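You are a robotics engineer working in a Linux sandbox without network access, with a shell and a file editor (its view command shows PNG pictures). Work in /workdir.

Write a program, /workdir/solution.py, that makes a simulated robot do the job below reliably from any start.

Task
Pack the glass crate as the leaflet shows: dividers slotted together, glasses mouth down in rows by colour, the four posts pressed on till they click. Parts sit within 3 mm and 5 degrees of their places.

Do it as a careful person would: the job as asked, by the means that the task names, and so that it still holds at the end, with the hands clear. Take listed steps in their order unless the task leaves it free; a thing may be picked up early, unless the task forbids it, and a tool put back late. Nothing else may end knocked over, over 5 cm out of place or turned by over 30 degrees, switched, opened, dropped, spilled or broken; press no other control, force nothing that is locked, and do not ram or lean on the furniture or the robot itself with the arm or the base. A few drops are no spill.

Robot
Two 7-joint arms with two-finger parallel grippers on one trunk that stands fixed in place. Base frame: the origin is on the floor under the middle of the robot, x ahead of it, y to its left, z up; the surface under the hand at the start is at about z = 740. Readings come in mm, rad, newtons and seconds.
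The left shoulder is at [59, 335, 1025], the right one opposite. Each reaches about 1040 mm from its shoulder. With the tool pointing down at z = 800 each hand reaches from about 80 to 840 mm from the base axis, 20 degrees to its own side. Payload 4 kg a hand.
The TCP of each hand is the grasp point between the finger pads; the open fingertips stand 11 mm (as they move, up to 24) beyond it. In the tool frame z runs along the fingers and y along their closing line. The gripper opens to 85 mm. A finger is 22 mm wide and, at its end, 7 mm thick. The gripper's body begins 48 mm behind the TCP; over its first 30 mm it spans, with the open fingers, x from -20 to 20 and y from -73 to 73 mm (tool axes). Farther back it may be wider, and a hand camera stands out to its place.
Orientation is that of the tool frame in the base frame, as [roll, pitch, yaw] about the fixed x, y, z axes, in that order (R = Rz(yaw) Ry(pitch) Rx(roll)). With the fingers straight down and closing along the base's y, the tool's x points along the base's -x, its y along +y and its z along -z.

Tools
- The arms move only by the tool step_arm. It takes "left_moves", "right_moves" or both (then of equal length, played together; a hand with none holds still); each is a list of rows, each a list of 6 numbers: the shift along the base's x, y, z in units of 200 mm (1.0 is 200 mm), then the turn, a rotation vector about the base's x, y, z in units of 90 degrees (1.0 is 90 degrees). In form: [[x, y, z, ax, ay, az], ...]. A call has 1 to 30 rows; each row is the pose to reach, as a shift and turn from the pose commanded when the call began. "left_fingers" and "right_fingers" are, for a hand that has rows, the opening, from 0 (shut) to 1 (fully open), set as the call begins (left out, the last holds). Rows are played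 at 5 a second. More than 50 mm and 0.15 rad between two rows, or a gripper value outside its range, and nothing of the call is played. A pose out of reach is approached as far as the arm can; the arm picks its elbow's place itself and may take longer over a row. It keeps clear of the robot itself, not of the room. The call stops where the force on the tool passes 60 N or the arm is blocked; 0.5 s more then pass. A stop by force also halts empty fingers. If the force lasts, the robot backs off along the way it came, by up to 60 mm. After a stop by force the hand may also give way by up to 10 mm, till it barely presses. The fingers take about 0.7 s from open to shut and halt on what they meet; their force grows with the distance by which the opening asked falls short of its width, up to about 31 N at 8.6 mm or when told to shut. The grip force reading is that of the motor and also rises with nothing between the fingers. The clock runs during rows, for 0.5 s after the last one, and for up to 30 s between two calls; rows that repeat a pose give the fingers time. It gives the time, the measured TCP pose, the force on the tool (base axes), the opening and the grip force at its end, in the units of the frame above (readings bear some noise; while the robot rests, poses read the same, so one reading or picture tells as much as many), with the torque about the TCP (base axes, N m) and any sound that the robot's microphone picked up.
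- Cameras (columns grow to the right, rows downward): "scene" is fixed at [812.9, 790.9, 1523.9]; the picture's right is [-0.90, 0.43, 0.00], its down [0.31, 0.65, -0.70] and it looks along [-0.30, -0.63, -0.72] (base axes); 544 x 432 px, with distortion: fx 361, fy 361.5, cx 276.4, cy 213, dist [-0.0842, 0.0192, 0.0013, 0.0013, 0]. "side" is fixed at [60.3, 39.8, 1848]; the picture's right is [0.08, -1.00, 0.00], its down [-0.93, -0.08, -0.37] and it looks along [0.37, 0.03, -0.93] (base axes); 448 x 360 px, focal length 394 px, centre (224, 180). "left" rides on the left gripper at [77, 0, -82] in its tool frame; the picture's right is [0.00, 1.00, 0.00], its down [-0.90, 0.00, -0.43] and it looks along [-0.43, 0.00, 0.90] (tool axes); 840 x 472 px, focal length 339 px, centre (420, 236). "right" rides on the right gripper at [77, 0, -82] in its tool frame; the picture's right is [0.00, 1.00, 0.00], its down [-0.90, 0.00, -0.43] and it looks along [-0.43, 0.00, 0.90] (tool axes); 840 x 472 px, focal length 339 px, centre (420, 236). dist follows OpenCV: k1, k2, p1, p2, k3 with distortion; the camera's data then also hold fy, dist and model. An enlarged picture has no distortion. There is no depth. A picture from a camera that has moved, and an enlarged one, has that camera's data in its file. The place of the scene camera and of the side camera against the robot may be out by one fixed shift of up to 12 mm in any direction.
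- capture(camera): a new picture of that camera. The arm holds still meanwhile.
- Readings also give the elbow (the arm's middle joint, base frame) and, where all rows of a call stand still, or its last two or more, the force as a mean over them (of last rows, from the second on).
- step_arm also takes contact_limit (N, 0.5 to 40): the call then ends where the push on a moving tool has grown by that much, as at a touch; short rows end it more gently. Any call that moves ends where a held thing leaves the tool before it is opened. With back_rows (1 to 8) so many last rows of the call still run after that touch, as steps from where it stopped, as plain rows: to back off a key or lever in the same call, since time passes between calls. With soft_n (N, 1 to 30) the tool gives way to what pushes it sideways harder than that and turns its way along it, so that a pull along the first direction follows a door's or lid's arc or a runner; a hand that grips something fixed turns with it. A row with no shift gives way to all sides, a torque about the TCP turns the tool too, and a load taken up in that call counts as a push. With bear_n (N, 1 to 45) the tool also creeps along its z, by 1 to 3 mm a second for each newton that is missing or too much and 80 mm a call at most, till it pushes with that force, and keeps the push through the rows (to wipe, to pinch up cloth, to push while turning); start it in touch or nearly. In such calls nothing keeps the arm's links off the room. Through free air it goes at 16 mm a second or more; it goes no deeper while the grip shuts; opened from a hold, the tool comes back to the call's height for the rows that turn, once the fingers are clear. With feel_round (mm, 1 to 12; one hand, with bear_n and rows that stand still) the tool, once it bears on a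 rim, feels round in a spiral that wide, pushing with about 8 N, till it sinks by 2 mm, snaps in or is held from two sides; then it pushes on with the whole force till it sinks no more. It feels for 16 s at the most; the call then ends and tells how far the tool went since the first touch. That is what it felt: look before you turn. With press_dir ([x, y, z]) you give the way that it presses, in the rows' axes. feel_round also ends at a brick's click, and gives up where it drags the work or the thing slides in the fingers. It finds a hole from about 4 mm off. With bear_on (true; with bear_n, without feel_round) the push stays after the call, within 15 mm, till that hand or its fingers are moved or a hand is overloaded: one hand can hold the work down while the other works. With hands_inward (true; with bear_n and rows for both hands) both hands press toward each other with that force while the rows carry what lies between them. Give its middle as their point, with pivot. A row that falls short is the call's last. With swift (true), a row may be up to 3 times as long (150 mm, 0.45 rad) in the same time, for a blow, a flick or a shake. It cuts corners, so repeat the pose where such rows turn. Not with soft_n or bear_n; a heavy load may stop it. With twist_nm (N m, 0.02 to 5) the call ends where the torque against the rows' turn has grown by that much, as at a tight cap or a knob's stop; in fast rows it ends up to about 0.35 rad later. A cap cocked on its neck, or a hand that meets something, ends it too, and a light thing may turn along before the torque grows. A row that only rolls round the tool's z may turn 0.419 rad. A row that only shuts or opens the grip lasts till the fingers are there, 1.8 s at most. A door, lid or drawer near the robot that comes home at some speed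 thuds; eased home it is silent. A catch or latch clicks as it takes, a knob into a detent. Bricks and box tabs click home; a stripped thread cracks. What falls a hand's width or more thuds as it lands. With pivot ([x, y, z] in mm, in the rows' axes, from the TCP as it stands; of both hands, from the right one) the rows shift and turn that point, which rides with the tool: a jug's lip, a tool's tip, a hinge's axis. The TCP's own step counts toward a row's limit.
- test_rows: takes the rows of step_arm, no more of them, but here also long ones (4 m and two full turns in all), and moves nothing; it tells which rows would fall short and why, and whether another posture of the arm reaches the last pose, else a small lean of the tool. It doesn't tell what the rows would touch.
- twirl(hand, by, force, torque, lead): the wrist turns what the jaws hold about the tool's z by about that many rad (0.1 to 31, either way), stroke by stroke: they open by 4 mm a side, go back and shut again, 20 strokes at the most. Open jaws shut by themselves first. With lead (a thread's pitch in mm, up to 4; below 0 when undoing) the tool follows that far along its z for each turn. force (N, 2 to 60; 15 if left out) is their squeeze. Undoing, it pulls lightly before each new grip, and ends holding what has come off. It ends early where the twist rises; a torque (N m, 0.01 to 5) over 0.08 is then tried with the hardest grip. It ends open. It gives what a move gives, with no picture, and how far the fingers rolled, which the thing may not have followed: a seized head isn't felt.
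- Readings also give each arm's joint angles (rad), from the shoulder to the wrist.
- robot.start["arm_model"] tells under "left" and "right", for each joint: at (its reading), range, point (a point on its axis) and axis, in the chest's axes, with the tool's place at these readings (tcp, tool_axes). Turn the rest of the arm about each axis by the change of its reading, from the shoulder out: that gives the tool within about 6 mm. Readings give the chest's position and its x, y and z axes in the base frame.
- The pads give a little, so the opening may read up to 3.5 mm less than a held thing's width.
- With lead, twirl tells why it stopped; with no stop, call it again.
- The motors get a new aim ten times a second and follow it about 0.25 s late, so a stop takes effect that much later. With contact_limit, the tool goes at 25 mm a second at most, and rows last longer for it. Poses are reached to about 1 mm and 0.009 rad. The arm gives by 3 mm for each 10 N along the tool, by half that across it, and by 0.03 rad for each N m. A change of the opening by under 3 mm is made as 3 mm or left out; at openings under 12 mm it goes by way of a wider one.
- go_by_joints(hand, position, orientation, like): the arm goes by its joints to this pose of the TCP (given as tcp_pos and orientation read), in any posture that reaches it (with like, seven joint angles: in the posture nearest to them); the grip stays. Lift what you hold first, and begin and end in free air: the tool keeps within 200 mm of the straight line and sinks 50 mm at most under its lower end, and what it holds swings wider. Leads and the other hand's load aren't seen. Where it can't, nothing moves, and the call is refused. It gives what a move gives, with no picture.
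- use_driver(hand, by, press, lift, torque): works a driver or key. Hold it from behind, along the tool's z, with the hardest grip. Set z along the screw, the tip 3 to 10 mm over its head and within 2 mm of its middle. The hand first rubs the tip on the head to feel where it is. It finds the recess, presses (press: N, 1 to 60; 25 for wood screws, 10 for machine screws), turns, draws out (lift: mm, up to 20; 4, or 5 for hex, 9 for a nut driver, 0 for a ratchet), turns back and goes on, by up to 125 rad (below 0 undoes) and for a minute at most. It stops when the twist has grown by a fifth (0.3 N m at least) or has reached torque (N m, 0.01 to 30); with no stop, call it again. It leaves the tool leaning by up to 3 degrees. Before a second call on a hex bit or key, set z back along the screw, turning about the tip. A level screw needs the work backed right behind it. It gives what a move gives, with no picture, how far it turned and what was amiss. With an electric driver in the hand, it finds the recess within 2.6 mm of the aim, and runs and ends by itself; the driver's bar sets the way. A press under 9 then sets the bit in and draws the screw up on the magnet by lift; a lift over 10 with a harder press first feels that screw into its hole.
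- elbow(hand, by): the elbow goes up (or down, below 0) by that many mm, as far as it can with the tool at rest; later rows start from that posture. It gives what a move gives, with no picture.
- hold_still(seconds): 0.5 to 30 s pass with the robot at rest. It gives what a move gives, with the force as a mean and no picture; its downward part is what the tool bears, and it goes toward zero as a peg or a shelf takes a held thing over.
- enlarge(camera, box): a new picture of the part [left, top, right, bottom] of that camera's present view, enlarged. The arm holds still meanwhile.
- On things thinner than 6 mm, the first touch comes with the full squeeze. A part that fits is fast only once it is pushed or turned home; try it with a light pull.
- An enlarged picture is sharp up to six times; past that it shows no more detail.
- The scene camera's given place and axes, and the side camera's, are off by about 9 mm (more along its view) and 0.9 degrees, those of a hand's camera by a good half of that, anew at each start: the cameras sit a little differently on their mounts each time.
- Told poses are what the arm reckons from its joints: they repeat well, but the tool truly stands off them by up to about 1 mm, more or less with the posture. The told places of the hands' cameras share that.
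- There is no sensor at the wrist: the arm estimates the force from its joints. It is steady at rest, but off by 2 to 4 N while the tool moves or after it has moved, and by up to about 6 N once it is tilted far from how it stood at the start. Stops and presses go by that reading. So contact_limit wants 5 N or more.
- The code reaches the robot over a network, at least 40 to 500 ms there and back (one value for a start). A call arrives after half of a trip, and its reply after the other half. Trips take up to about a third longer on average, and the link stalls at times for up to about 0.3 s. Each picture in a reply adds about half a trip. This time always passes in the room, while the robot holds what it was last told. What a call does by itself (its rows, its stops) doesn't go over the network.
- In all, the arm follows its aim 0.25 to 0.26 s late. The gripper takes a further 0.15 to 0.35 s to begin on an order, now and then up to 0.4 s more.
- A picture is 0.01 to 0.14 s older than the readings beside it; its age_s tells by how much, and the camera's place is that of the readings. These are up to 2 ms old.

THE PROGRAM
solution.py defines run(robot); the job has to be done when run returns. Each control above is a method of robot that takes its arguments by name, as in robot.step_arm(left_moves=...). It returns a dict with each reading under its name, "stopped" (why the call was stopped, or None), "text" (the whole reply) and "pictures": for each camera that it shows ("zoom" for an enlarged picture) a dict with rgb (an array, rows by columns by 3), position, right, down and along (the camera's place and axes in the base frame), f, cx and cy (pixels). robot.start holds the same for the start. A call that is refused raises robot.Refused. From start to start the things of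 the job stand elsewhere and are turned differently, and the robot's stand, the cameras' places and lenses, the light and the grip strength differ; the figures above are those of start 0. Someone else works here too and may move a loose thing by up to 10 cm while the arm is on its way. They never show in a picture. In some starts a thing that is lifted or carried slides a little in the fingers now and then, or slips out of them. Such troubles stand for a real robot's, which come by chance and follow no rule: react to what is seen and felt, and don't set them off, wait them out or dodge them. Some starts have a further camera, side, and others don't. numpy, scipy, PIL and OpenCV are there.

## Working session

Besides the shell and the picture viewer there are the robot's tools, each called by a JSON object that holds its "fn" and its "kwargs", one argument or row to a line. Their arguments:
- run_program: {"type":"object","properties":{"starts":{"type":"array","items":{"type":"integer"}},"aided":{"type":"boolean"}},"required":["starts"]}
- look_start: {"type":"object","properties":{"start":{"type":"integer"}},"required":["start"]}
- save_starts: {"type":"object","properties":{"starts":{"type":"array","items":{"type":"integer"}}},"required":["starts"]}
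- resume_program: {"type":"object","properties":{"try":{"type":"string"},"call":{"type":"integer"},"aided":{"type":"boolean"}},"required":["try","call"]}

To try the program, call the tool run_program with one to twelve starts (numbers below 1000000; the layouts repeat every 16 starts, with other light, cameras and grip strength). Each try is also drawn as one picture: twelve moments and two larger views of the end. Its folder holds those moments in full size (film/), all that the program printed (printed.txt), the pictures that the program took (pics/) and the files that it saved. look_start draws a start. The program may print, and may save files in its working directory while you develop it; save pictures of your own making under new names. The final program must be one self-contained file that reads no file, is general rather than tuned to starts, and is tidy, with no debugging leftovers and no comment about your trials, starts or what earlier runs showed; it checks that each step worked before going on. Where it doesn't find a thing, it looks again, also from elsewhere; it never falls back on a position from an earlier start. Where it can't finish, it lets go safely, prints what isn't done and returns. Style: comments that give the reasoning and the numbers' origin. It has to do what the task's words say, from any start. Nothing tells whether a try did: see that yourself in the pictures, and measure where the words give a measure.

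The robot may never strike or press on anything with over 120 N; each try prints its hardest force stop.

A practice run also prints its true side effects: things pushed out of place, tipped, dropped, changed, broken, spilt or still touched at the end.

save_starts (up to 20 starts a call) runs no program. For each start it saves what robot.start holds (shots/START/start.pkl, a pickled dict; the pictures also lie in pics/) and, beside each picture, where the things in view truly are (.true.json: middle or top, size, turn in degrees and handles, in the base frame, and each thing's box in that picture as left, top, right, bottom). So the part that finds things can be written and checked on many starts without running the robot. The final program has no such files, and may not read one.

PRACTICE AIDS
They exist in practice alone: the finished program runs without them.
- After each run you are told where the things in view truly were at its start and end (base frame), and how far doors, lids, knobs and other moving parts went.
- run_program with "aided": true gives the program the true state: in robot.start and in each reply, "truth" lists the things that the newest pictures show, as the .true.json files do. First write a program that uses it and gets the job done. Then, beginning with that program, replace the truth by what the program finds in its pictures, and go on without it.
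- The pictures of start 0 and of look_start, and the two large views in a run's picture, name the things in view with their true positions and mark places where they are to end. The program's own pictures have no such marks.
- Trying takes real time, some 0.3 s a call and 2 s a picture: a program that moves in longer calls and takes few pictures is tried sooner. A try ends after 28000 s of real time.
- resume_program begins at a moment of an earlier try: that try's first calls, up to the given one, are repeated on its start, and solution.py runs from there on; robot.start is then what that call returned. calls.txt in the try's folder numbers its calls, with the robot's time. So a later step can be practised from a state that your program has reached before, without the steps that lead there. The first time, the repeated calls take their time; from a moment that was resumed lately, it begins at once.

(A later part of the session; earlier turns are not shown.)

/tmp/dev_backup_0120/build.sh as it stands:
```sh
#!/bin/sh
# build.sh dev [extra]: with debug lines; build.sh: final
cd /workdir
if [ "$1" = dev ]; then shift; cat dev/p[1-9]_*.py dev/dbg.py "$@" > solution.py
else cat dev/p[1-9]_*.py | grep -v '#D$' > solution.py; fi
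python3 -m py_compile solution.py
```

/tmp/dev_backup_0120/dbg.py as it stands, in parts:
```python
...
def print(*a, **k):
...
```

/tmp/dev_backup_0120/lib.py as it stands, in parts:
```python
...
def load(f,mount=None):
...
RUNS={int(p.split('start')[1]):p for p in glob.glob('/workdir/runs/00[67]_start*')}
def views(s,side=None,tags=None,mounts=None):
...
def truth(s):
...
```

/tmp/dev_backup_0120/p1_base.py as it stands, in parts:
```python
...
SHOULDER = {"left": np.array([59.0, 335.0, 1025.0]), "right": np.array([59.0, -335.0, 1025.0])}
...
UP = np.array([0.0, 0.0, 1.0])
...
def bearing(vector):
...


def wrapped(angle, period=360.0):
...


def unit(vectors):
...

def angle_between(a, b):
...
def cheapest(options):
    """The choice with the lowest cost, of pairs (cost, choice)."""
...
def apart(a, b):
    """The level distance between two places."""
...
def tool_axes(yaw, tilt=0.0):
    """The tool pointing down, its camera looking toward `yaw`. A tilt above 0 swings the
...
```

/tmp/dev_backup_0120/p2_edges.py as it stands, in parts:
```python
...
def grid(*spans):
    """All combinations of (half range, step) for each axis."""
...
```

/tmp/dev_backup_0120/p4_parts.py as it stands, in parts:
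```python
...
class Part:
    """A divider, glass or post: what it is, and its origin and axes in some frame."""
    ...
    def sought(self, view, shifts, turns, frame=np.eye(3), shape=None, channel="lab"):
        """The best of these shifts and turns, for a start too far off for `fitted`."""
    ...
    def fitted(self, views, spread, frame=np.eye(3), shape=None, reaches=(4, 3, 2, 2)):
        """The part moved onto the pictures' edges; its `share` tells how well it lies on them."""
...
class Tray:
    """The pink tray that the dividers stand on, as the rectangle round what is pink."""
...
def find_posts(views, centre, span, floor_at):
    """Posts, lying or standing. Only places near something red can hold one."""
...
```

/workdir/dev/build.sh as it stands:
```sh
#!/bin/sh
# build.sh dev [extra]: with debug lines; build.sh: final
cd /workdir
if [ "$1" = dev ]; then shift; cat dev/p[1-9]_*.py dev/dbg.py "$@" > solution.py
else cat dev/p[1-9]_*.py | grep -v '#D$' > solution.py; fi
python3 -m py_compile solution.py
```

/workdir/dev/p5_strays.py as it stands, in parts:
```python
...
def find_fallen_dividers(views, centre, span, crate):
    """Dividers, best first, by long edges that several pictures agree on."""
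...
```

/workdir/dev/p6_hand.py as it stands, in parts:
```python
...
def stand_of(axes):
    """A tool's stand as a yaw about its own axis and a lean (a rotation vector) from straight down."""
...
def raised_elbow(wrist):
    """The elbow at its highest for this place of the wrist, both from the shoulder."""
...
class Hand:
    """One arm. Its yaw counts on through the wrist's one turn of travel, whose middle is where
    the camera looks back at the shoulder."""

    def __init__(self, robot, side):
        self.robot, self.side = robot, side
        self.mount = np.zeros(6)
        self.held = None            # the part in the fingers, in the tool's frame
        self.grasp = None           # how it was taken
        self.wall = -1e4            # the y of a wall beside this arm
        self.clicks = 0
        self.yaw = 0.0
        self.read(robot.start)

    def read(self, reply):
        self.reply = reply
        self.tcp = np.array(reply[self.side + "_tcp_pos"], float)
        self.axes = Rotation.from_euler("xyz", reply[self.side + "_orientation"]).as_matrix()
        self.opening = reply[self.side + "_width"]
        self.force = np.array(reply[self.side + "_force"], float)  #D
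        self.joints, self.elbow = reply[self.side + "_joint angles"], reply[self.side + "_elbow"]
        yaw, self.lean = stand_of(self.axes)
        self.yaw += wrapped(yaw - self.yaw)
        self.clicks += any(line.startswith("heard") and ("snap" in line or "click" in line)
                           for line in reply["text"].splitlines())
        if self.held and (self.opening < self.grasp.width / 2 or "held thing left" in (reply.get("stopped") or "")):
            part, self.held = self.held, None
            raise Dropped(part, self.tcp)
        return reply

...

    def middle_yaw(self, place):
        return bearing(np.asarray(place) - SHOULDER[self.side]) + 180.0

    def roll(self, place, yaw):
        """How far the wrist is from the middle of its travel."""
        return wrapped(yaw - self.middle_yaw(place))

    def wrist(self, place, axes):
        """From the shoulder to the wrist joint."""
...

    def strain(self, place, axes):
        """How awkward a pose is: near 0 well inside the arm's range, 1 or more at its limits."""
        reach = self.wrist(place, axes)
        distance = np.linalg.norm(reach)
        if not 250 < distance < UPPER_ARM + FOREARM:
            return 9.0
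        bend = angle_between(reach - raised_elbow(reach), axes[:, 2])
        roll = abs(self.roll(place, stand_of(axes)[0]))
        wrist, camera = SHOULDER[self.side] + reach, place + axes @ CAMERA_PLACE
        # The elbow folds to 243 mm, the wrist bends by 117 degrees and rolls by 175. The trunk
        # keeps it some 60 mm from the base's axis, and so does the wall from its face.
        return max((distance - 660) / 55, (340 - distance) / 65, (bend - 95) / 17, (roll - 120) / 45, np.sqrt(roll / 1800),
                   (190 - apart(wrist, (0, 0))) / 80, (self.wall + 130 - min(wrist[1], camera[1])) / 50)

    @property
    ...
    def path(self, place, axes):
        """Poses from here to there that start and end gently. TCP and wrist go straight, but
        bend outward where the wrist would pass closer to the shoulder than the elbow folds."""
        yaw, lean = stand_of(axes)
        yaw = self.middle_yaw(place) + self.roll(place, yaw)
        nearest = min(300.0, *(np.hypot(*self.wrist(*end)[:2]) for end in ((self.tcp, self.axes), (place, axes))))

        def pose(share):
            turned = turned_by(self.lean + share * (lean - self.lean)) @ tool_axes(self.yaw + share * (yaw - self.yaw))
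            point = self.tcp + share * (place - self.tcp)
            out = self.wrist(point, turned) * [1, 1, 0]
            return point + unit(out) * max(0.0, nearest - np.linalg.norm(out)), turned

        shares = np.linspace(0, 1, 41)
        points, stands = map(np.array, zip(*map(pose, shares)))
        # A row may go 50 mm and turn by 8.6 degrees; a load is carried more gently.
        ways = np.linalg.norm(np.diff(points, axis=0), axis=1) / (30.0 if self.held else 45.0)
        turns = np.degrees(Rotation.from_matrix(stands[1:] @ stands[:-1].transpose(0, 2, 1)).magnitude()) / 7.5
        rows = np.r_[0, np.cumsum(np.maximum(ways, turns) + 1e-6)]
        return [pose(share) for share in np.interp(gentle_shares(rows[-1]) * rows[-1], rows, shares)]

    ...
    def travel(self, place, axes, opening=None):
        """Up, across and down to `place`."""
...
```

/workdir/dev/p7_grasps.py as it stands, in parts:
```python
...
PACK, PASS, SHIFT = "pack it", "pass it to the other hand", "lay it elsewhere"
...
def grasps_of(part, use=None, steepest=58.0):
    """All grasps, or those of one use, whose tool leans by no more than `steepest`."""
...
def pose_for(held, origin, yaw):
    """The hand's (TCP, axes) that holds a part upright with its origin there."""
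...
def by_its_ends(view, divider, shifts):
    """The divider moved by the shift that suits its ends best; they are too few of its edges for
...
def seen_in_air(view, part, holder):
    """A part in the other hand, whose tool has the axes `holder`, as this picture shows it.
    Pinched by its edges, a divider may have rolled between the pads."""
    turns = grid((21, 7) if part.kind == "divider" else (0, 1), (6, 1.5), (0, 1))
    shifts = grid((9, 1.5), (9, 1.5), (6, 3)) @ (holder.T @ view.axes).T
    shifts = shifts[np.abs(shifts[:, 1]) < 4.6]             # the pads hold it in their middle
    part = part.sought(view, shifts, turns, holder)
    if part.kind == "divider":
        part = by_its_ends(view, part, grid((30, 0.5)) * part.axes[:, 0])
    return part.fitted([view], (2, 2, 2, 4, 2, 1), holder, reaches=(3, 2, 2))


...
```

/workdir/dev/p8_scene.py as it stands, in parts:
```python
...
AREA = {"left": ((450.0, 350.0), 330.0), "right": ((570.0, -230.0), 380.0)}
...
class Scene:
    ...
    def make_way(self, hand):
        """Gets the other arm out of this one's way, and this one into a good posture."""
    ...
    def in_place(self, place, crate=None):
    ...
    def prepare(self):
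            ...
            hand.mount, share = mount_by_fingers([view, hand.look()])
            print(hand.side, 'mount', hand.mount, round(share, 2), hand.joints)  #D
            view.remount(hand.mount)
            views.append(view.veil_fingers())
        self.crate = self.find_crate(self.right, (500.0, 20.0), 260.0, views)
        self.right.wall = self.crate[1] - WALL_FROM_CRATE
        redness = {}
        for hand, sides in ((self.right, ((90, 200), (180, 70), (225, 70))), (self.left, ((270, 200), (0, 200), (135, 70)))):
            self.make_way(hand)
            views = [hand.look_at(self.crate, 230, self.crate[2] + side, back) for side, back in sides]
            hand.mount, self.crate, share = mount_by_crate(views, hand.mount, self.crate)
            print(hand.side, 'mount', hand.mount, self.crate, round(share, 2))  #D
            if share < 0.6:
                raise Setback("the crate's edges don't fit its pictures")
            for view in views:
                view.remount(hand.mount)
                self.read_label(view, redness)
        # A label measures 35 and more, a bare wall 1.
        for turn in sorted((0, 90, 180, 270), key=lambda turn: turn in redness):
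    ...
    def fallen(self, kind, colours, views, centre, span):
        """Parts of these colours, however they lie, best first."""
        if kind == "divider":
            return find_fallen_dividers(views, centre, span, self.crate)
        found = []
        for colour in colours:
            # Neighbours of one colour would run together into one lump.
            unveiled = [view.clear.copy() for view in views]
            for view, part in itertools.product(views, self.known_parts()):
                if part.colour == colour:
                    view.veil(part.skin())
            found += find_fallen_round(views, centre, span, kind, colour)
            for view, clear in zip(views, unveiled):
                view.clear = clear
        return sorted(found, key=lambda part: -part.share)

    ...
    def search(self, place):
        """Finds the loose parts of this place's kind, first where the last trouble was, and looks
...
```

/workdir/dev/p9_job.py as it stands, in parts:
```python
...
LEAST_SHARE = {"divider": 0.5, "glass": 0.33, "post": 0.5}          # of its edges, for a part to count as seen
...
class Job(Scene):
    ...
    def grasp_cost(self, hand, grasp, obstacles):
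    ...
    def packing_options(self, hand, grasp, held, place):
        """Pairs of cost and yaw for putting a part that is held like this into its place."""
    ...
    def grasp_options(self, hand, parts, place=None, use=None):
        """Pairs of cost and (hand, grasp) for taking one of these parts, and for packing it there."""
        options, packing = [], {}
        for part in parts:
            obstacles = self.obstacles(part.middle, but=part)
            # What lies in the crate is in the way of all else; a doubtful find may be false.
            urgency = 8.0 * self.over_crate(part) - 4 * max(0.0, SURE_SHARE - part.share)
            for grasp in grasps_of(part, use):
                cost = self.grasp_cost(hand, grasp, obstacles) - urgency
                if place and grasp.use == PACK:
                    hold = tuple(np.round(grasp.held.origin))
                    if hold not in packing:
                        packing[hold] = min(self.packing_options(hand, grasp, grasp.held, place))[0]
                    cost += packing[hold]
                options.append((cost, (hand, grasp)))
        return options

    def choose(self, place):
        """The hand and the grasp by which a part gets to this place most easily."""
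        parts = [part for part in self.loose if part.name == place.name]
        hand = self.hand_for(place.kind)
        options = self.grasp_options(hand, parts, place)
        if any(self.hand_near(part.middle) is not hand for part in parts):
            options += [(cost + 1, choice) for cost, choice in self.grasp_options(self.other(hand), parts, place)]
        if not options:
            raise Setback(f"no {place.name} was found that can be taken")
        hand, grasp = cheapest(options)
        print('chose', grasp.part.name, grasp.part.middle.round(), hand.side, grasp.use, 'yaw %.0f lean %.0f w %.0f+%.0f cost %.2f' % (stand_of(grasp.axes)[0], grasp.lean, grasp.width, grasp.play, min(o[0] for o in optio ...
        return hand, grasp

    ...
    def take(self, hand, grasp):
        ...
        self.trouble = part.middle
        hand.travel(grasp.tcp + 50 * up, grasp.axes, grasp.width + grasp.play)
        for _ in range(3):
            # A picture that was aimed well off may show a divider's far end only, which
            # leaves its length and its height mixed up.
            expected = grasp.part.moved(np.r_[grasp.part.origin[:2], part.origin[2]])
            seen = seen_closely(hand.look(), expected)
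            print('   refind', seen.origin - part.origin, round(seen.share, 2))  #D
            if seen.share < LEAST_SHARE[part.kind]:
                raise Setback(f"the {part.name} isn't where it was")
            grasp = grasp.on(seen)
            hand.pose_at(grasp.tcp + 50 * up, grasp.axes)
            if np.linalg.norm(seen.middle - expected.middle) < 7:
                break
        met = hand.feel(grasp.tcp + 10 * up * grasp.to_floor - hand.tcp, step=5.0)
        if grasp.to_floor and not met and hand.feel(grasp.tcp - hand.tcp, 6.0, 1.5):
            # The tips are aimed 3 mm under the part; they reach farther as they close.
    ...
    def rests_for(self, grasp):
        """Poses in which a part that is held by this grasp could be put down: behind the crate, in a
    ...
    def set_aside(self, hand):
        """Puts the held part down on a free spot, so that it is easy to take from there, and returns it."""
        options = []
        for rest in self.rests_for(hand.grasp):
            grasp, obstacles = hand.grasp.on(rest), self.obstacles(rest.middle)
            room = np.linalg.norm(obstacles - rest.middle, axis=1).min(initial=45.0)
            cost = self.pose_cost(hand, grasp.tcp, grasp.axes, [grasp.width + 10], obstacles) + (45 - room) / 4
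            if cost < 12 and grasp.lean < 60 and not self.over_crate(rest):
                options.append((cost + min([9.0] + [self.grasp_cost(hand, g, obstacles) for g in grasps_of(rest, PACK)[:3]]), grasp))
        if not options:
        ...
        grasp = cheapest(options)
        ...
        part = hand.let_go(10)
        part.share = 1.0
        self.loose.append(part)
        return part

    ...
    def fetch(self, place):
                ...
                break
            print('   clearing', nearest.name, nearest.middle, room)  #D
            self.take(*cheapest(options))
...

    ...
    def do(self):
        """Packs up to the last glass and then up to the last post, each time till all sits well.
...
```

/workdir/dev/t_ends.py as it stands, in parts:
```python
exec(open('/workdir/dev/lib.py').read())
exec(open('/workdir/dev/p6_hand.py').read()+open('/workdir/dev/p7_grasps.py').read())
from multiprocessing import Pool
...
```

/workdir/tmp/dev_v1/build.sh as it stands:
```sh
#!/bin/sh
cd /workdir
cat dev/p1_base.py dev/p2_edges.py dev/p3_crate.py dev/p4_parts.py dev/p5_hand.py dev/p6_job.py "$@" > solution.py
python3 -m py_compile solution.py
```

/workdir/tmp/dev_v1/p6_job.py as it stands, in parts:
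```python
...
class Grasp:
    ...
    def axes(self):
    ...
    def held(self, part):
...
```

View /workdir/tmp/o.png

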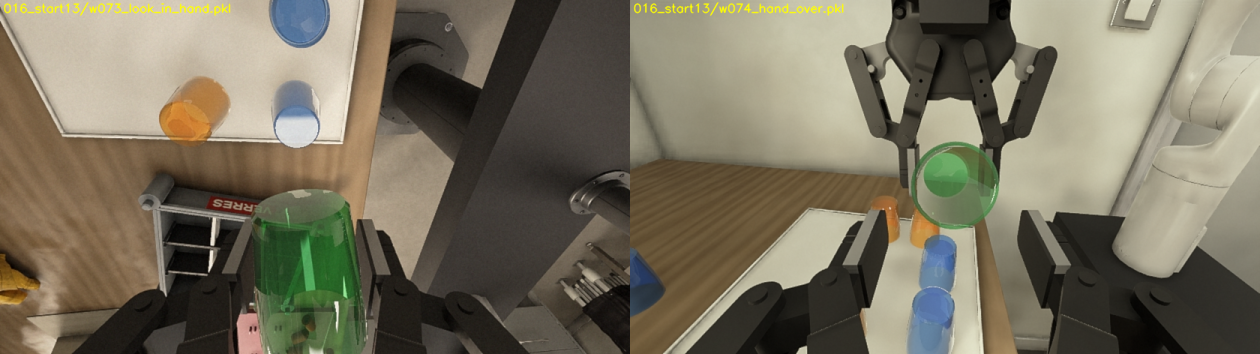

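```bash
cd /workdir && cat > tmp/j.py <<'E'
exec(open('/workdir/dev/lib.py').read()); exec(open('/workdir/dev/p6_hand.py').read())
import re
rows=[]
for r in sorted(glob.glob('runs/016_*')+glob.glob('runs/012_start3[2-7]')):
    J={}
    for l in open(r+'/joints.txt'):
        m=re.findall(r'\[([^\]]*)\]',l); J[(float(l.split()[0]),l.split()[1])]=([float(x) for x in m[1].split()],[float(x) for x in m[2].split()])
    for f in sorted(glob.glob(r+'/w*.pkl'))[4:]:
        d=pickle.load(open(f,'rb')); j=J.get((d['time'],d['side']))
        if not j: continue
        A=d['axes']; w=d['tcp']-310*A[:,2]-SHOULDER[d['side']]; e=raised_elbow(w); fa=w-e
        bend=angle_between(fa,A[:,2]); m=np.cross(fa,A[:,2]); roll7=angle_between(m,-A[:,1]); tw=angle_between(m,np.cross(e,fa))
        old=abs(wrapped(stand_of(A)[0]-bearing(d['tcp']-SHOULDER[d['side']])-180))
        rows.append((np.linalg.norm(stand_of(A)[1]),bend,np.degrees(j[0][5]),roll7,old,abs(np.degrees(j[0][6])),tw,abs(np.degrees(j[0][4])),np.linalg.norm(j[1]-SHOULDER[d['side']]-e),d['tag'],r[5:],d['time']))
R=np.array([r[:9] for r in rows]); ok=R[:,2]>10
for name,s in (('lean<25',R[:,0]<25),('lean>25',R[:,0]>25)):
    s=s&ok
    print(name,s.sum(),'bend',np.percentile(R[s,1]-R[s,2],[2,50,98]),'exact',np.percentile(R[s,3]-R[s,5],[2,10,50,90,98]),'old',np.percentile(R[s,4]-R[s,5],[2,10,50,90,98]),'max exact',np.percentile(R[s,3],[90,99,100]),'bend min',np.percentile(R[s,1],[0,1,10]),'twist',np.percentile(R[s,6],[50,90,100]))
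for r in rows:
    if r[2]<15 or r[3]>125 or r[1]<25: print(np.round(r[:9]),*r[9:])
E
python3 tmp/j.py | head -50
```

```text
lean<25 1152 bend [-5.6  -0.15  1.02] exact [-13.5   -7.58   3.21  16.6   26.75] old [-14.89  -8.65   1.14  14.9   28.21] max exact [ 81.36 133.58 158.05] bend min [14.23 27.36 44.84] twist [ 0.27  4.87 29.73]
lean>25 61 bend [-6.41  2.95 54.09] exact [-18.18  -5.24   5.16  25.27  59.02] old [-140.18  -85.64  -10.71   58.64   84.89] max exact [164.04 169.97 172.42] bend min [29.47 30.75 46.42] twist [ 40.78  94.76 128.41]
[ 10.  42.  41. 141. 125. 132.  10.   4.  25.] take 012_start32 491.8
[ 10.  42.  41. 131. 112. 127.  13.  10.  10.] take 012_start32 609.7
[ 50.  50. -72. 151.  53.  26.  80.  91. 121.] aim 012_start32 683.5
[ 50.  53. -73. 142.  54.  32.  72.  98. 116.] check 012_start32 701.3
[  40.   49. -104.   20.  102.  171.   52.  107.  325.] take 012_start32 708.7
[  27.   54. -117.   48.   96.  175.   32.  116.  412.] do 012_start32 721.9
[  40.   62. -117.   36.  101.  175.   42.  117.  357.] do 012_start32 740.1
[  0.  48.  53. 126. 126. 100.   0.  28. 118.] prepare 012_start34 55.8
[20. 22. 23. 12.  6.  9.  6. 18. 51.] take 012_start34 368.2
[ 10.  43.  48. 139. 122.  96.  11.  29. 172.] take 012_start37 402.4
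[ 15.  40.  39. 142. 113. 132.  19.   9.  42.] take 012_start37 552.3
[ 15.  46.  44. 145. 121. 124.  15.   4.  87.] aim 012_start37 564.5
[ 15.  54.  52. 141. 119. 125.  14.   0.  76.] check 012_start37 580.5
[ 51.  53.  25. 154.  56. 128.  76.  44. 179.] aim 012_start37 637.3
[ 49.  55.  34. 142.  58. 120.  67.  41. 147.] check 012_start37 658.5
[ 50.  52. -42. 158.  57.  25.  76. 109.  53.] aim 012_start37 722.1
[ 48.  55. -51. 146.  60.  35.  65. 116.  13.] check 012_start37 740.1
[ 50.  76.  66. 131.  84. 121.  49.  32.  69.] aim 012_start37 805.9
[ 48.  80.  72. 126.  85. 117.  46.  30.  60.] check 012_start37 826.9
[  0.  56.  56. 125. 125. 117.   0.  10.  33.] prepare 016_start10 26.7
[  0.  44.  52. 129. 130.  93.   1.  34. 155.] prepare 016_start10 54.3
[ 83.  68. -44. 116. 116.  81. 122.  63. 162.] hand_over 016_start10 210.7
[  0.  44.  58. 135. 135.  93.   0.  45. 194.] look_in_hand 016_start10 441.9
[  0.  51.  64. 152. 152. 112.   0.  40. 197.] check 016_start10 459.6
[ 74.  56. -47. 122. 122.  64. 114.  68.  61.] hand_over 016_start10 613.4
[  0.  71. -74.  44.  44. 120.   0. 151.  84.] look_in_hand 016_start10 646.5
[  0.  63. -67.  38.  38. 121.   0. 155. 101.] check 016_start10 664.7
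[ 88.  71.  57. 159.  30. 170. 128. 121.  94.] look_in_hand 016_start10 938.7
[ 15.  38.  37. 131.  97. 123.  23.  15.  33.] take 016_start10 1162.0
[ 55.  65.  50. 168.  85. 140.  44.  21. 156.] look_in_hand 016_start10 1229.2
[  0.  60.  61. 132. 132. 121.   0.  13.  44.] prepare 016_start11 28.6
[  0.  45.  52. 134. 133. 100.   0.  33. 147.] prepare 016_start11 58.0
[20. 23. 23.  8.  3. 11.  4.  9. 12.] take 016_start11 531.8
[20. 21. 21. 34. 15. 33. 17. 17.  5.] take 016_start11 652.9
[13. 18. 19. 27. 13. 36. 12. 22. 22.] take 016_start11 788.9
[ 55.  57.  33. 172.  61. 154.  71.  52. 158.] look_in_hand 016_start11 968.3
[  0.  46.  46. 128. 127. 127.   0.   0.   3.] prepare 016_start12 45.5
[ 50.  41.  21. 165. 125. 155.  69.  17. 159.] hand_over 016_start12 227.1
[ 10.  41.  40. 134. 114. 117.  13.   0.  52.] take 016_start12 539.3
[ 20.  50.  48. 158. 133. 146.  14.   5.  44.] take 016_start12 582.2
[ 30.  52.  49. 162. 121. 149.  22.  11.  61.] take 016_start12 733.5
[ 30.  46.  38. 143.  82. 122.  41.  21.  97.] look_in_hand 016_start12 749.5
[  0.  58.  59. 129. 129. 118.   0.  12.  42.] prepare 016_start13 26.1
[  0.  48.  56. 137. 137. 104.   0.  34. 152.] prepare 016_start13 51.4
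[ 60.  49.  -1. 128. 125. 118.  99.  34. 263.] look_in_hand 016_start13 250.8
[ 90.  88.  28. 167.  38. 172. 104.  84. 321.] hand_over 016_start13 674.1
[ 55.  53.  26. 164.  46. 164.  94.  87. 154.] look_in_hand 016_start13 895.0
[  0.  50.  62. 130. 130.  91.   0.  42. 191.] prepare 016_start15 58.3
```

```bash
cd /workdir && python3 - <<'E'
import pickle
s=pickle.load(open('shots/3/start.pkl','rb'))
m=s['arm_model']['left']
print(type(m), [ (j['range']) for j in (m['joints'] if isinstance(m,dict) else m)])
E
grep -n "self.roll\|\.roll(" dev/p[6-9]*.py; grep -c unwinding runs/012*/log.txt | tr '\n' ' '; grep -h "out of reach, app" runs/012*/log.txt | cut -c1-220; cat dev/t_plan.py | head -40
```

```text
dev/p6_hand.py:131:        roll = abs(self.roll(place, stand_of(axes)[0]))
dev/p6_hand.py:155:        self.yaw = self.middle_yaw(self.tcp) + self.roll(self.tcp, self.yaw)
dev/p6_hand.py:188:        yaw = self.middle_yaw(place) + self.roll(place, yaw)
runs/012_start32/log.txt:1 runs/012_start33/log.txt:0 runs/012_start34/log.txt:0 runs/012_start35/log.txt:0 runs/012_start36/log.txt:0 runs/012_start37/log.txt:1 runs/012_start38/log.txt:1 runs/012_start39/log.txt:0 runs/012_start40/log.txt:0 runs/012_start41/log.txt:1 runs/012_start42/log.txt:1 runs/012_start43/log.txt:1       [left 721] left hand out of reach, approached as far as the arm can: row 3 (row 3: joint 6, 7 at its end (1 is at the shoulder); short by 7.0 mm and 0.052 rad)
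      [left 722] left hand out of reach, approached as far as the arm can: row 2 (row 2: joint 6, 7 at its end (1 is at the shoulder); short by 6.0 mm and 0.0 rad)
      [left 740] left hand out of reach, approached as far as the arm can: row 2 (row 2: joint 6, 7 at its end (1 is at the shoulder); short by 29.0 mm and 0.0 rad)
      [left 742] left hand out of reach, approached as far as the arm can: row 2 (row 2: joint 6, 7 at its end (1 is at the shoulder); short by 9.0 mm and 0.0 rad)
      [left 774] left hand out of reach, approached as far as the arm can: row 8 (row 8: joint 6, 7 at its end (1 is at the shoulder); short by 9.0 mm and 0.07 rad)
# offline smoke test of the planning code
import sys,pickle,glob,time
src=''.join(open(f).read() for f in sorted(glob.glob('/workdir/dev/p[1-9]_*.py')))
exec(open('/workdir/dev/lib.py').read()); exec(src)
M,C=pickle.load(open('/workdir/tmp/mounts.pkl','rb'))
class R:
    class Refused(Exception): pass
for s in sorted(RUNS):
    r=R(); r.start=pickle.load(open(f'/workdir/shots/{s}/start.pkl','rb'))
    j=Job(r); T=truth(s); c=[t for t in T if 'crate' in t['name']][0]
    j.crate=np.array([*c['centre'][:2],c['yaw'],740.]); V=views(s,'left',('survey',),M); j.tray=Tray(V,(500,350),330)
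    j.loose=find_posts(V,(400,380),330,j.tray.floor_at); j.packed=j.places[:13]
    import io,contextlib; o=[]
    t0=time.time()
    for pl in j.places[13:]:
        b=io.StringIO()
        with contextlib.redirect_stdout(b): g,sh=j.choose(j.left,pl)
        o.append(' '.join(b.getvalue().split()[6:-2]).replace('yaw ','').replace('tilt ','').replace('cost ','').replace('w ','').replace('22+10 ','')); o[-1]+=' s%.1f r%.1f'%(j.left.strain(g.tcp,g.yaw,g.tilt),min(hand_clearance(g.tcp,g.axes,w,j.obstacles(g.part)) for w in (g.width,g.width+g.play))); j.loose.remove(g.part); j.packed.append(pl)
    print(s,*o[1:],'%.1fs'%(time.time()-t0),sep=' | ')Traceback (most recent call last):
  File "<stdin>", line 4, in <module>
KeyError: 'joints'
```

```bash
cd /workdir && python3 - <<'E'
import pickle
s=pickle.load(open('shots/3/start.pkl','rb'))
m=s['arm_model']['left']
print({k:(v if not isinstance(v,dict) else v.get('range')) for k,v in m.items()})
def sub(f,a,b):
    s=open(f).read(); assert s.count(a)==1,(f,s.count(a),a); open(f,'w').write(s.replace(a,b))
H='dev/p6_hand.py'
sub(H,'''    def roll(self, place, yaw):
        """How far the wrist is from the middle of its travel."""
        return wrapped(yaw - self.middle_yaw(place))

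''','')
sub(H,'''    def strain(self, place, axes):''','''    def bend_and_roll(self, place, axes):
        """The last two joints with the elbow up, from how the forearm lies in the tool's frame."""
        reach = self.wrist(place, axes)
        forearm = (reach - raised_elbow(reach)) @ axes
        return angle_between(forearm, UP), bearing(forearm)

    def counted_yaw(self, place, axes):
        """The yaw of this pose, with as many whole turns as bring the wrist within its travel."""
        about = self.middle_yaw(place) + self.bend_and_roll(place, axes)[1]
        return about + wrapped(stand_of(axes)[0] - about)

    def strain(self, place, axes):''')
sub(H,'''        bend = angle_between(reach - raised_elbow(reach), axes[:, 2])
        roll = abs(self.roll(place, stand_of(axes)[0]))
''','''        bend, roll = np.abs(self.bend_and_roll(place, axes))
''')
sub(H,'''        # The elbow folds to 243 mm, the wrist bends by 117 degrees and rolls by 175. The trunk
        # keeps it some 60 mm from the base's axis, and so does the wall from its face.
        return max((distance - 660) / 55, (340 - distance) / 65, (bend - 95) / 17, (roll - 120) / 45, np.sqrt(roll / 1800),
                   (190 - apart(wrist, (0, 0))) / 80, (self.wall + 130 - min(wrist[1], camera[1])) / 50)
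''','''        # The elbow folds to 243 mm. The wrist rolls by 175 degrees and bends by 117; nearly straight
        # it may flip. It keeps some 60 mm from the base's axis, and from the wall.
        return max((distance - 660) / 55, (340 - distance) / 65, (bend - 95) / 17, (35 - bend) / 35,
                   (roll - 115) / 45, np.sqrt(roll / 1800),
                   (190 - apart(wrist, (0, 0))) / 80, (self.wall + 130 - min(wrist[1], camera[1])) / 50)
''')
sub(H,'''        self.yaw = self.middle_yaw(self.tcp) + self.roll(self.tcp, self.yaw)
''','''        self.yaw = self.counted_yaw(self.tcp, self.axes)
''')
sub(H,'''        yaw, lean = stand_of(axes)
        yaw = self.middle_yaw(place) + self.roll(place, yaw)
''','''        yaw, lean = self.counted_yaw(place, axes), stand_of(axes)[1]
''')
G='dev/p7_grasps.py'
sub(G,'''    part = part.sought(view, shifts, turns, holder)
    if part.kind == "divider":
        part = by_its_ends(view, part, grid((30, 0.5)) * part.axes[:, 0])
    return part.fitted([view], (2, 2, 2, 4, 2, 1), holder, reaches=(3, 2, 2))
''','''    return part.sought(view, shifts, turns, holder).fitted([view], (2, 2, 2, 4, 2, 1), holder, reaches=(3, 2, 2))
''')
S='dev/p8_scene.py'
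sub(S,'''            return find_fallen_dividers(views, centre, span, self.crate)
''','''            return [part for part in find_fallen_dividers(views, centre, span, self.crate) if part.colour in colours]
''')
J='dev/p9_job.py'
sub(J,'''            if not options:
                break
            print('   clearing\'''','''            if all(cost > 12 for cost, _ in options):
                break
            print('   clearing\'''')
sub(J,'''        self.make_way(hand)
        self.failed.append((grasp.tcp, grasp.axes))     # until it has worked
''','''        # Where a search has found it again after a failure, a poorer picture has to do.
        again = any(np.linalg.norm(tcp - grasp.tcp) < 70 for tcp, _ in self.failed)
        self.make_way(hand)
        self.failed.append((grasp.tcp, grasp.axes))     # until it has worked
''')
sub(J,'''            if seen.share < LEAST_SHARE[part.kind]:''','''            if seen.share < LEAST_SHARE[part.kind] * (0.7 if again else 1.0):''')
sub(J,'''        part.share = 1.0
        self.loose.append(part)
''','''        part.share, self.trouble = 1.0, part.middle
        self.loose.append(part)
''')
E
sh dev/build.sh dev && (timeout 500 python3 dev/mock.py 1 0 stray 2>&1 | tail -5; grep "Setback\|packed\|Giving" tmp/mock/log.txt | head; grep -A6 "chose red" tmp/mock/log.txt | grep "chose\|place")
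```

```text
{'at': [-0.01937, 0.25011, -0.55449, 1.46835, 0.13125, 1.46067, 2.60525], 'range': [[-3.05433, 3.05433], [-2.19911, 2.19911], [-3.05433, 3.05433], [0.03491, 2.53073], [-3.05433, 3.05433], [-2.04204, 2.04204], [-3.05433, 3.05433]], 'point': [[60.0, 330.0, -128.4], [59.9, 335.4, 0.0], [111.8, 342.8, 203.8], [160.7, 338.3, 408.5], [335.7, 227.1, 386.4], [426.2, 173.2, 374.7], [426.0, 173.0, 207.2]], 'axis': [[0.0, 0.0, -1.0], [-0.0195, 0.9998, 0.0], [0.2474, 0.0048, 0.9689], [0.4936, 0.8599, -0.1303], [0.8547, -0.5073, -0.1103], [0.5104, 0.86, -0.0002], [-0.0004, 0.0, -1.0]], 'slides': [False, False, False, False, False, False, False], 'tcp': [426.0, 173.1, 65.2], 'tool_axes': [[-1.0, -0.0006, 0.0004], [-0.0006, 1.0, 0.0], [-0.0004, 0.0, -1.0]]}
calls 547 58.903321822
The crate is packed.
chose red post [440. 352. 759.] left lay it elsewhere yaw 95 lean 0 w 22+10 cost 3.30 [ 2.  0. 16.] t 38.3
   place yaw 46 cost 4.08
chose red post [410. 446. 759.] left lay it elsewhere yaw -160 lean 20 w 22+10 cost 3.30 [2 0 8] t 43.2
   place yaw 76 cost 0.63
chose red post [413. 310. 759.] left lay it elsewhere yaw 136 lean 20 w 41+10 cost 4.00 [ 4.  6. 20.] t 48.0
   place yaw 211 cost 0.98
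chose red post [438. 294. 759.] left lay it elsewhere yaw -172 lean 0 w 22+10 cost 3.22 [2. 0. 8.] t 52.8
   place yaw 211 cost 0.58
```

```bash
cd /workdir && grep -c "lay it" runs/012*/log.txt | tr '\n' ' '; echo; grep -A6 "chose red" runs/012_start35/log.txt | grep "chose\|place"; cat > dev/t_plan.py <<'E'
# offline test of planning the posts: t_plan.py [dir with p*.py]
import sys,pickle,glob,time,io,contextlib,re
D=sys.argv[1] if sys.argv[1:] else '/workdir/dev'
src=''.join(open(f).read() for f in sorted(glob.glob(D+'/p[1-9]_*.py')))
exec(open('/workdir/dev/lib.py').read()); exec(src)
M,C=pickle.load(open('/workdir/tmp/mounts.pkl','rb'))
class R:
    class Refused(Exception): pass
try: K=pickle.load(open('tmp/plan_in.pkl','rb'))
except Exception: K={}
def exact(h,tcp,axes):
    r=h.wrist(tcp,axes); d=np.linalg.norm(r); o=r/d; f=(d*d+421**2-314**2)/2/d; e=f*o+np.sqrt(max(0,421**2-f*f))*unit(UP-o[2]*o); v=(r-e)@axes
    return angle_between(v,UP),abs(bearing(v))
tot=[]
for s in sorted(RUNS):
    r=R(); r.start=pickle.load(open(f'/workdir/shots/{s}/start.pkl','rb'))
    j=Job(r); T=truth(s); c=[t for t in T if 'crate' in t['name']][0]
    j.crate=np.array([*c['centre'][:2],c['yaw'],740.]); j.right.wall=j.crate[1]-660
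    if s not in K:
        V=views(s,'left',('survey',),M); t=Tray(V,*AREA['left']); K[s]=(vars(t),[vars(p) for p in find_posts(V,*AREA['left'],t.floor_at)])
    j.tray=Tray.__new__(Tray); vars(j.tray).update(K[s][0]); j.loose=[]
    for d in K[s][1]: p=Part.__new__(Part); vars(p).update(d); j.loose.append(p)
    j.packed=j.places[:13]; o=[]
    for pl in j.places[13:]:
        b=io.StringIO()
        with contextlib.redirect_stdout(b): h,g=j.choose(pl)
        cost=float(re.search(r'cost (\S+)',b.getvalue())[1]); tot.append(cost); part=g.part
        x='%s%s %.1f'%(h.side[0],g.use[0],cost)
        if g.use==SHIFT:
            rs=[(j.grasp_cost(h,g2,np.zeros((0,3))),g2) for rest in j.rests_for(g) for g2 in grasps_of(rest,PACK)[:3]] if part.lean>30 else []
            if rs: g=cheapest(rs)
        if g.use==PACK:
            c2,yaw=min(j.packing_options(h,g,g.held,pl)); e1=exact(h,g.tcp,g.axes); e2=exact(h,*pose_for(g.held,j.in_place(pl).origin,yaw))
            x+=' b%.0f r%.0f>%.1f b%.0f r%.0f'%(*e1,c2,*e2)
        o.append(x); j.loose.remove(part); j.packed.append(pl)
    print(s,*o,sep=' | ')
print(np.mean(tot)); pickle.dump(K,open('tmp/plan_in.pkl','wb'))
E
python3 dev/t_plan.py
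```

```text
runs/012_start32/log.txt:0 runs/012_start33/log.txt:0 runs/012_start34/log.txt:0 runs/012_start35/log.txt:0 runs/012_start36/log.txt:0 runs/012_start37/log.txt:0 runs/012_start38/log.txt:0 runs/012_start39/log.txt:0 runs/012_start40/log.txt:0 runs/012_start41/log.txt:0 runs/012_start42/log.txt:0 runs/012_start43/log.txt:0 
0 | lp 3.1 b54 r17>2.0 b67 r141 | ll 3.5 b79 r1>7.9 b85 r161 | lp 3.1 b43 r13>0.4 b85 r124 | ll 4.3 b79 r1>3.1 b65 r145
1 | ll 3.4 b68 r3>6.1 b88 r154 | lp 1.8 b64 r5>0.8 b69 r131 | lp 2.6 b60 r6>0.7 b94 r129 | ll 3.8 b68 r3>8.1 b89 r111
2 | lp 2.9 b68 r26>1.8 b67 r139 | ll 3.3 b83 r14>5.8 b75 r155 | lp 3.3 b39 r17>0.4 b75 r121 | ll 3.6 b82 r14>0.6 b81 r129
3 | ll 3.3 b80 r15>6.2 b81 r154 | ll 3.3 b81 r15>0.9 b80 r132 | ll 4.0 b81 r14>1.3 b91 r136 | ll 3.2 b80 r15>2.0 b72 r119
4 | lp 0.3 b30 r27>0.0 b47 r6 | ll 3.4 b82 r19>7.5 b79 r159 | lp 1.4 b41 r29>0.4 b84 r123 | ll 3.6 b82 r19>1.3 b96 r135
5 | ll 3.4 b76 r6>9.2 b51 r169 | lp 2.3 b17 r127>0.0 b43 r3 | ll 3.5 b77 r6>4.2 b82 r153 | ll 6.8 b77 r6>2.6 b94 r134
6 | ll 3.8 b75 r3>6.6 b83 r156 | lp 3.8 b26 r148>0.1 b30 r28 | lp 1.9 b65 r15>0.9 b77 r133 | lp 1.5 b67 r9>0.6 b76 r116
7 | lp 3.0 b90 r5>0.8 b54 r131 | ll 3.1 b78 r30>2.0 b58 r119 | ll 3.5 b78 r30>3.9 b69 r151 | ll 3.5 b78 r30>1.4 b87 r136
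8 | lp 3.0 b50 r23>1.9 b71 r140 | lp 1.3 b70 r19>0.4 b70 r123 | lp 1.4 b38 r14>0.4 b75 r125 | ll 3.0 b80 r29>11.7 b81 r97
9 | lp 1.0 b22 r126>0.0 b38 r3 | lp 1.6 b83 r6>0.5 b56 r128 | ll 3.2 b79 r2>1.7 b85 r139 | ll 3.9 b79 r2>2.0 b67 r122
10 | lp 2.9 b24 r134>1.3 b32 r135 | ll 3.3 b76 r3>3.6 b74 r150 | ll 3.4 b75 r3>4.0 b84 r152 | ll 5.1 b75 r3>2.5 b96 r133
11 | lp 1.2 b21 r131>0.1 b32 r16 | lp 2.4 b51 r19>1.3 b72 r136 | ll 3.4 b78 r6>3.5 b84 r149 | ll 4.8 b78 r6>2.3 b89 r126
13 | ll 3.0 b78 r21>2.9 b89 r146 | ll 3.2 b78 r21>4.9 b72 r155 | lp 1.4 b37 r16>0.4 b67 r126 | ll 3.9 b78 r21>5.2 b49 r149
14 | ll 3.4 b78 r4>6.2 b85 r154 | lp 2.9 b51 r16>1.6 b57 r138 | lp 2.8 b60 r15>1.2 b84 r135 | ll 3.7 b78 r4>3.2 b79 r116
3.0469642857142856
```

```bash
cd /workdir && python3 - <<'E'
def sub(f,a,b):
    s=open(f).read(); assert s.count(a)==1,(f,s.count(a),a); open(f,'w').write(s.replace(a,b))
H='dev/p6_hand.py'
sub(H,'''    def counted_yaw(self, place, axes):
        """The yaw of this pose, with as many whole turns as bring the wrist within its travel."""
        about = self.middle_yaw(place) + self.bend_and_roll(place, axes)[1]
        return about + wrapped(stand_of(axes)[0] - about)

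''','')
sub(H,'''        self.yaw = self.counted_yaw(self.tcp, self.axes)
''','')
sub(H,'''        self.yaw = 0.0
''','')
sub(H,'''        yaw, self.lean = stand_of(self.axes)
        self.yaw += wrapped(yaw - self.yaw)
''','''        self.yaw, self.lean = stand_of(self.axes)
''')
sub(H,'''    """One arm. Its yaw counts on through the wrist's one turn of travel, whose middle is where
    the camera looks back at the shoulder."""
''','''    """One arm with its gripper and camera."""
''')
sub(H,'''    def middle_yaw(self, place):
''','''    def middle_yaw(self, place):
        """Amid the wrist's one turn of travel the camera looks back at the shoulder."""
''')
sub(H,'''(roll - 115) / 45''','''(roll - 130) / 40''')
sub(H,'''        yaw, lean = self.counted_yaw(place, axes), stand_of(axes)[1]
        nearest''','''        yaw, lean = stand_of(axes)
        turn, shares = wrapped(yaw - self.yaw), np.linspace(0, 1, 41)
        nearest''')
sub(H,'''tool_axes(self.yaw + share * (yaw - self.yaw))''','''tool_axes(self.yaw + share * turn)''')
sub(H,'''        shares = np.linspace(0, 1, 41)
        points, stands''','''        if np.linalg.norm(place - self.tcp) > 100 or abs(turn) + np.linalg.norm(lean - self.lean) > 30:
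            # The hand turns the long way round where the short one would take the wrist past its stop.
            rolls = np.array([self.bend_and_roll(*pose(share))[1] for share in shares])
            turn -= 360 * np.round((rolls[0] + wrapped(np.diff(rolls)).sum()) / 360)
        points, stands''')
J='dev/p9_job.py'
sub(J,'''            for grasp in grasps_of(part, use):
                cost = self.grasp_cost(hand, grasp, obstacles) - urgency
                if place and grasp.use == PACK:
                    hold = tuple(np.round(grasp.held.origin))
                    if hold not in packing:
                        packing[hold] = min(self.packing_options(hand, grasp, grasp.held, place))[0]
                    cost += packing[hold]
                options.append((cost, (hand, grasp)))
        return options
''','''            grasps = grasps_of(part, use)
            holds = [tuple(np.round(grasp.held.origin)) if place and grasp.use == PACK else None for grasp in grasps]
            for hold, grasp in zip(holds, grasps):
                if hold and hold not in packing:
                    packing[hold] = min(self.packing_options(hand, grasp, grasp.held, place))[0]
            later = min((packing[hold] for hold in holds if hold), default=0.0)         # for one that is taken twice
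            options += [(self.grasp_cost(hand, grasp, obstacles) + packing.get(hold, later) - urgency, (hand, grasp))
                        for hold, grasp in zip(holds, grasps)]
        return options
''')
E
python3 dev/t_plan.py
```

```text
0 | lp 1.5 b54 r17>0.5 b67 r141 | lp 4.2 b44 r11>3.1 b72 r159 | lp 3.1 b43 r13>0.4 b85 r124 | ll 4.8 b79 r1>1.2 b65 r145
1 | lp 2.5 b64 r5>1.5 b71 r150 | lp 1.7 b67 r14>0.8 b51 r144 | lp 2.3 b60 r6>0.4 b77 r133 | ll 4.8 b68 r3>8.1 b89 r111
2 | lp 1.4 b78 r5>0.5 b82 r141 | lp 2.6 b68 r26>1.5 b68 r150 | lp 3.3 b39 r17>0.4 b75 r121 | ll 4.1 b82 r14>0.5 b81 r129
3 | lp 2.6 b57 r22>1.6 b74 r150 | ll 3.7 b81 r15>0.4 b80 r132 | ll 4.4 b81 r14>0.5 b91 r136 | ll 3.7 b80 r15>2.0 b72 r119
4 | lp 0.3 b30 r27>0.0 b47 r6 | lp 3.7 b80 r9>2.8 b75 r157 | lp 1.4 b41 r29>0.4 b84 r123 | ll 4.1 b82 r19>0.5 b81 r138
5 | lp 1.6 b27 r142>0.6 b34 r140 | lp 3.8 b44 r4>0.8 b68 r144 | ll 4.8 b76 r6>1.9 b82 r153 | ll 7.2 b77 r6>2.0 b94 r134
6 | lp 2.1 b27 r149>0.3 b28 r97 | lp 1.4 b61 r16>0.5 b57 r139 | lp 1.3 b61 r10>0.5 b84 r136 | ll 4.3 b75 r3>2.0 b78 r119
7 | lp 2.6 b90 r5>0.4 b54 r131 | ll 3.5 b78 r30>2.0 b58 r119 | ll 4.2 b78 r30>1.7 b69 r151 | lp 3.4 b43 r28>0.5 b87 r136
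8 | lp 1.5 b50 r23>0.5 b71 r140 | lp 1.3 b70 r19>0.4 b70 r123 | lp 1.4 b32 r23>0.4 b78 r128 | ll 4.2 b80 r29>11.7 b81 r97
9 | lp 1.0 b22 r126>0.0 b38 r3 | lp 1.4 b72 r6>0.6 b58 r141 | ll 3.6 b79 r2>0.5 b85 r139 | ll 4.3 b79 r2>2.0 b67 r122
10 | lp 1.5 b29 r139>0.6 b34 r138 | ll 4.1 b76 r3>1.5 b74 r150 | ll 4.7 b75 r3>1.8 b84 r152 | ll 5.6 b75 r3>2.1 b67 r141
11 | lp 1.2 b21 r131>0.1 b32 r16 | lp 1.4 b47 r23>0.5 b76 r138 | lp 2.4 b62 r12>1.4 b84 r149 | ll 5.2 b78 r6>2.1 b58 r138
13 | lp 1.8 b82 r10>1.0 b89 r146 | lp 2.9 b37 r16>2.0 b82 r153 | ll 3.6 b78 r21>2.1 b53 r135 | ll 4.3 b78 r21>3.1 b49 r149
14 | lp 2.9 b52 r16>1.9 b71 r152 | lp 2.4 b60 r15>0.7 b61 r143 | ll 3.8 b78 r4>0.4 b84 r135 | ll 4.9 b78 r4>3.2 b79 r116
3.0730357142857145
```

```bash
cd /workdir && ls -d /tmp/dev_backup*; sed 's/j.rests_for(g)/j.rests_for(g if hasattr(j,"stands") else g.part)/' -i dev/t_plan.py; python3 dev/t_plan.py $(ls -d /tmp/dev_backup* | tail -1) | cut -c1-150; grep -h "chose" runs/012_start35/log.txt | tail -8 | cut -c1-150
```

```text
/tmp/dev_backup_0120
0 | lp 1.4 b45 r23>0.3 b74 r146 | lp 1.4 b39 r14>0.3 b61 r169 | lp 3.2 b43 r13>0.3 b85 r124 | ll 4.3 b79 r1>0.5 b65 r145
1 | lp 1.0 b54 r5>0.2 b55 r175 | lp 1.0 b63 r15>0.1 b51 r174 | lp 2.1 b60 r6>0.2 b63 r139 | ll 3.3 b73 r0>8.1 b89 r111
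2 | lp 1.1 b72 r5>0.2 b63 r151 | lp 1.2 b59 r29>0.2 b57 r170 | ll 3.4 b77 r21>1.8 b58 r129 | ll 3.7 b82 r14>0.3 b81 r129
3 | lp 1.3 b49 r28>0.2 b56 r171 | ll 3.0 b83 r10>0.3 b80 r132 | ll 3.4 b83 r8>0.2 b64 r144 | ll 3.0 b82 r12>1.9 b72 r119
4 | lp 0.2 b30 r3>0.0 b47 r6 | lp 1.1 b74 r10>0.2 b56 r175 | lp 1.5 b49 r20>0.0 b23 r166 | ll 3.5 b79 r22>0.3 b81 r138
5 | lp 1.2 b31 r148>0.4 b39 r149 | lp 3.3 b35 r15>0.2 b57 r164 | ll 3.5 b71 r3>0.3 b72 r155 | ll 6.8 b77 r6>1.9 b66 r142
6 | lp 0.9 b30 r153>0.1 b16 r65 | lp 1.1 b55 r17>0.1 b50 r169 | lp 1.1 b61 r10>0.3 b70 r140 | ll 3.9 b70 r1>2.0 b78 r119
7 | lp 2.3 b90 r5>0.1 b44 r144 | ll 3.1 b80 r28>1.8 b58 r119 | lp 3.3 b43 r28>0.2 b54 r170 | ll 3.8 b84 r33>0.2 b53 r157
8 | lp 1.1 b70 r19>0.1 b53 r170 | lp 1.2 b42 r33>0.1 b38 r159 | lp 1.4 b32 r23>0.0 b46 r179 | ll 3.0 b82 r27>11.7 b81 r97
9 | lp 0.4 b22 r6>0.0 b38 r3 | lp 0.9 b72 r6>0.1 b47 r167 | ll 3.0 b79 r1>0.2 b60 r149 | ll 4.0 b79 r0>1.9 b67 r122
10 | lp 1.2 b29 r139>0.4 b38 r146 | ll 3.1 b76 r0>0.3 b74 r150 | ll 3.3 b76 r1>0.3 b73 r153 | ll 5.2 b76 r0>1.9 b67 r141
11 | lp 0.4 b21 r49>0.0 b32 r1 | lp 1.2 b47 r23>0.1 b50 r166 | lp 1.3 b62 r12>0.3 b73 r151 | ll 4.4 b79 r2>1.8 b58 r138
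13 | lp 1.1 b82 r10>0.3 b66 r152 | lp 1.4 b37 r16>0.2 b56 r170 | ll 3.1 b83 r13>1.8 b53 r135 | ll 3.4 b84 r11>1.7 b45 r164
14 | lp 1.3 b47 r19>0.2 b58 r167 | lp 2.0 b60 r15>0.3 b61 r143 | ll 3.5 b73 r1>0.2 b69 r139 | ll 3.8 b72 r5>3.2 b79 r116
2.3741071428571425
chose white divider [550. 339. 766.] yaw -95 tilt 0 w 4+20 cost 0.50  t 116.9
chose black divider [604. 331. 766.] yaw -95 tilt 0 w 4+20 cost 0.91  t 156.1
chose black divider [660. 330. 765.] yaw -95 tilt 0 w 4+20 cost 0.92  t 196.6
chose green glass [ 428. -208.  781.] yaw 195 tilt -10 w 46+18 cost 0.68  t 260.3
chose green glass [ 533. -381.  781.] yaw 180 tilt 0 w 46+18 cost 0.28  t 301.4
chose green glass [ 748. -126.  773.] yaw 195 tilt -20 w 46+18 cost 1.53  t 340.2
chose orange glass [ 528. -205.  781.] yaw 195 tilt 0 w 46+18 cost 0.46  t 377.9
chose orange glass [ 628. -202.  781.] yaw 195 tilt 0 w 46+18 cost 0.17  t 414.9
```

```bash
cd /workdir && sh dev/build.sh dev && timeout 500 python3 dev/mock.py 2 0.01 stray 2>&1 | tail -3; tail -1 tmp/mock/log.txt
```

```text
calls 373 16.201518597
Not packed: black divider, green glass, green glass, green glass, orange glass, orange glass, orange glass, blue glass, blue glass, blue glass, red post, red post, red post, red post
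```

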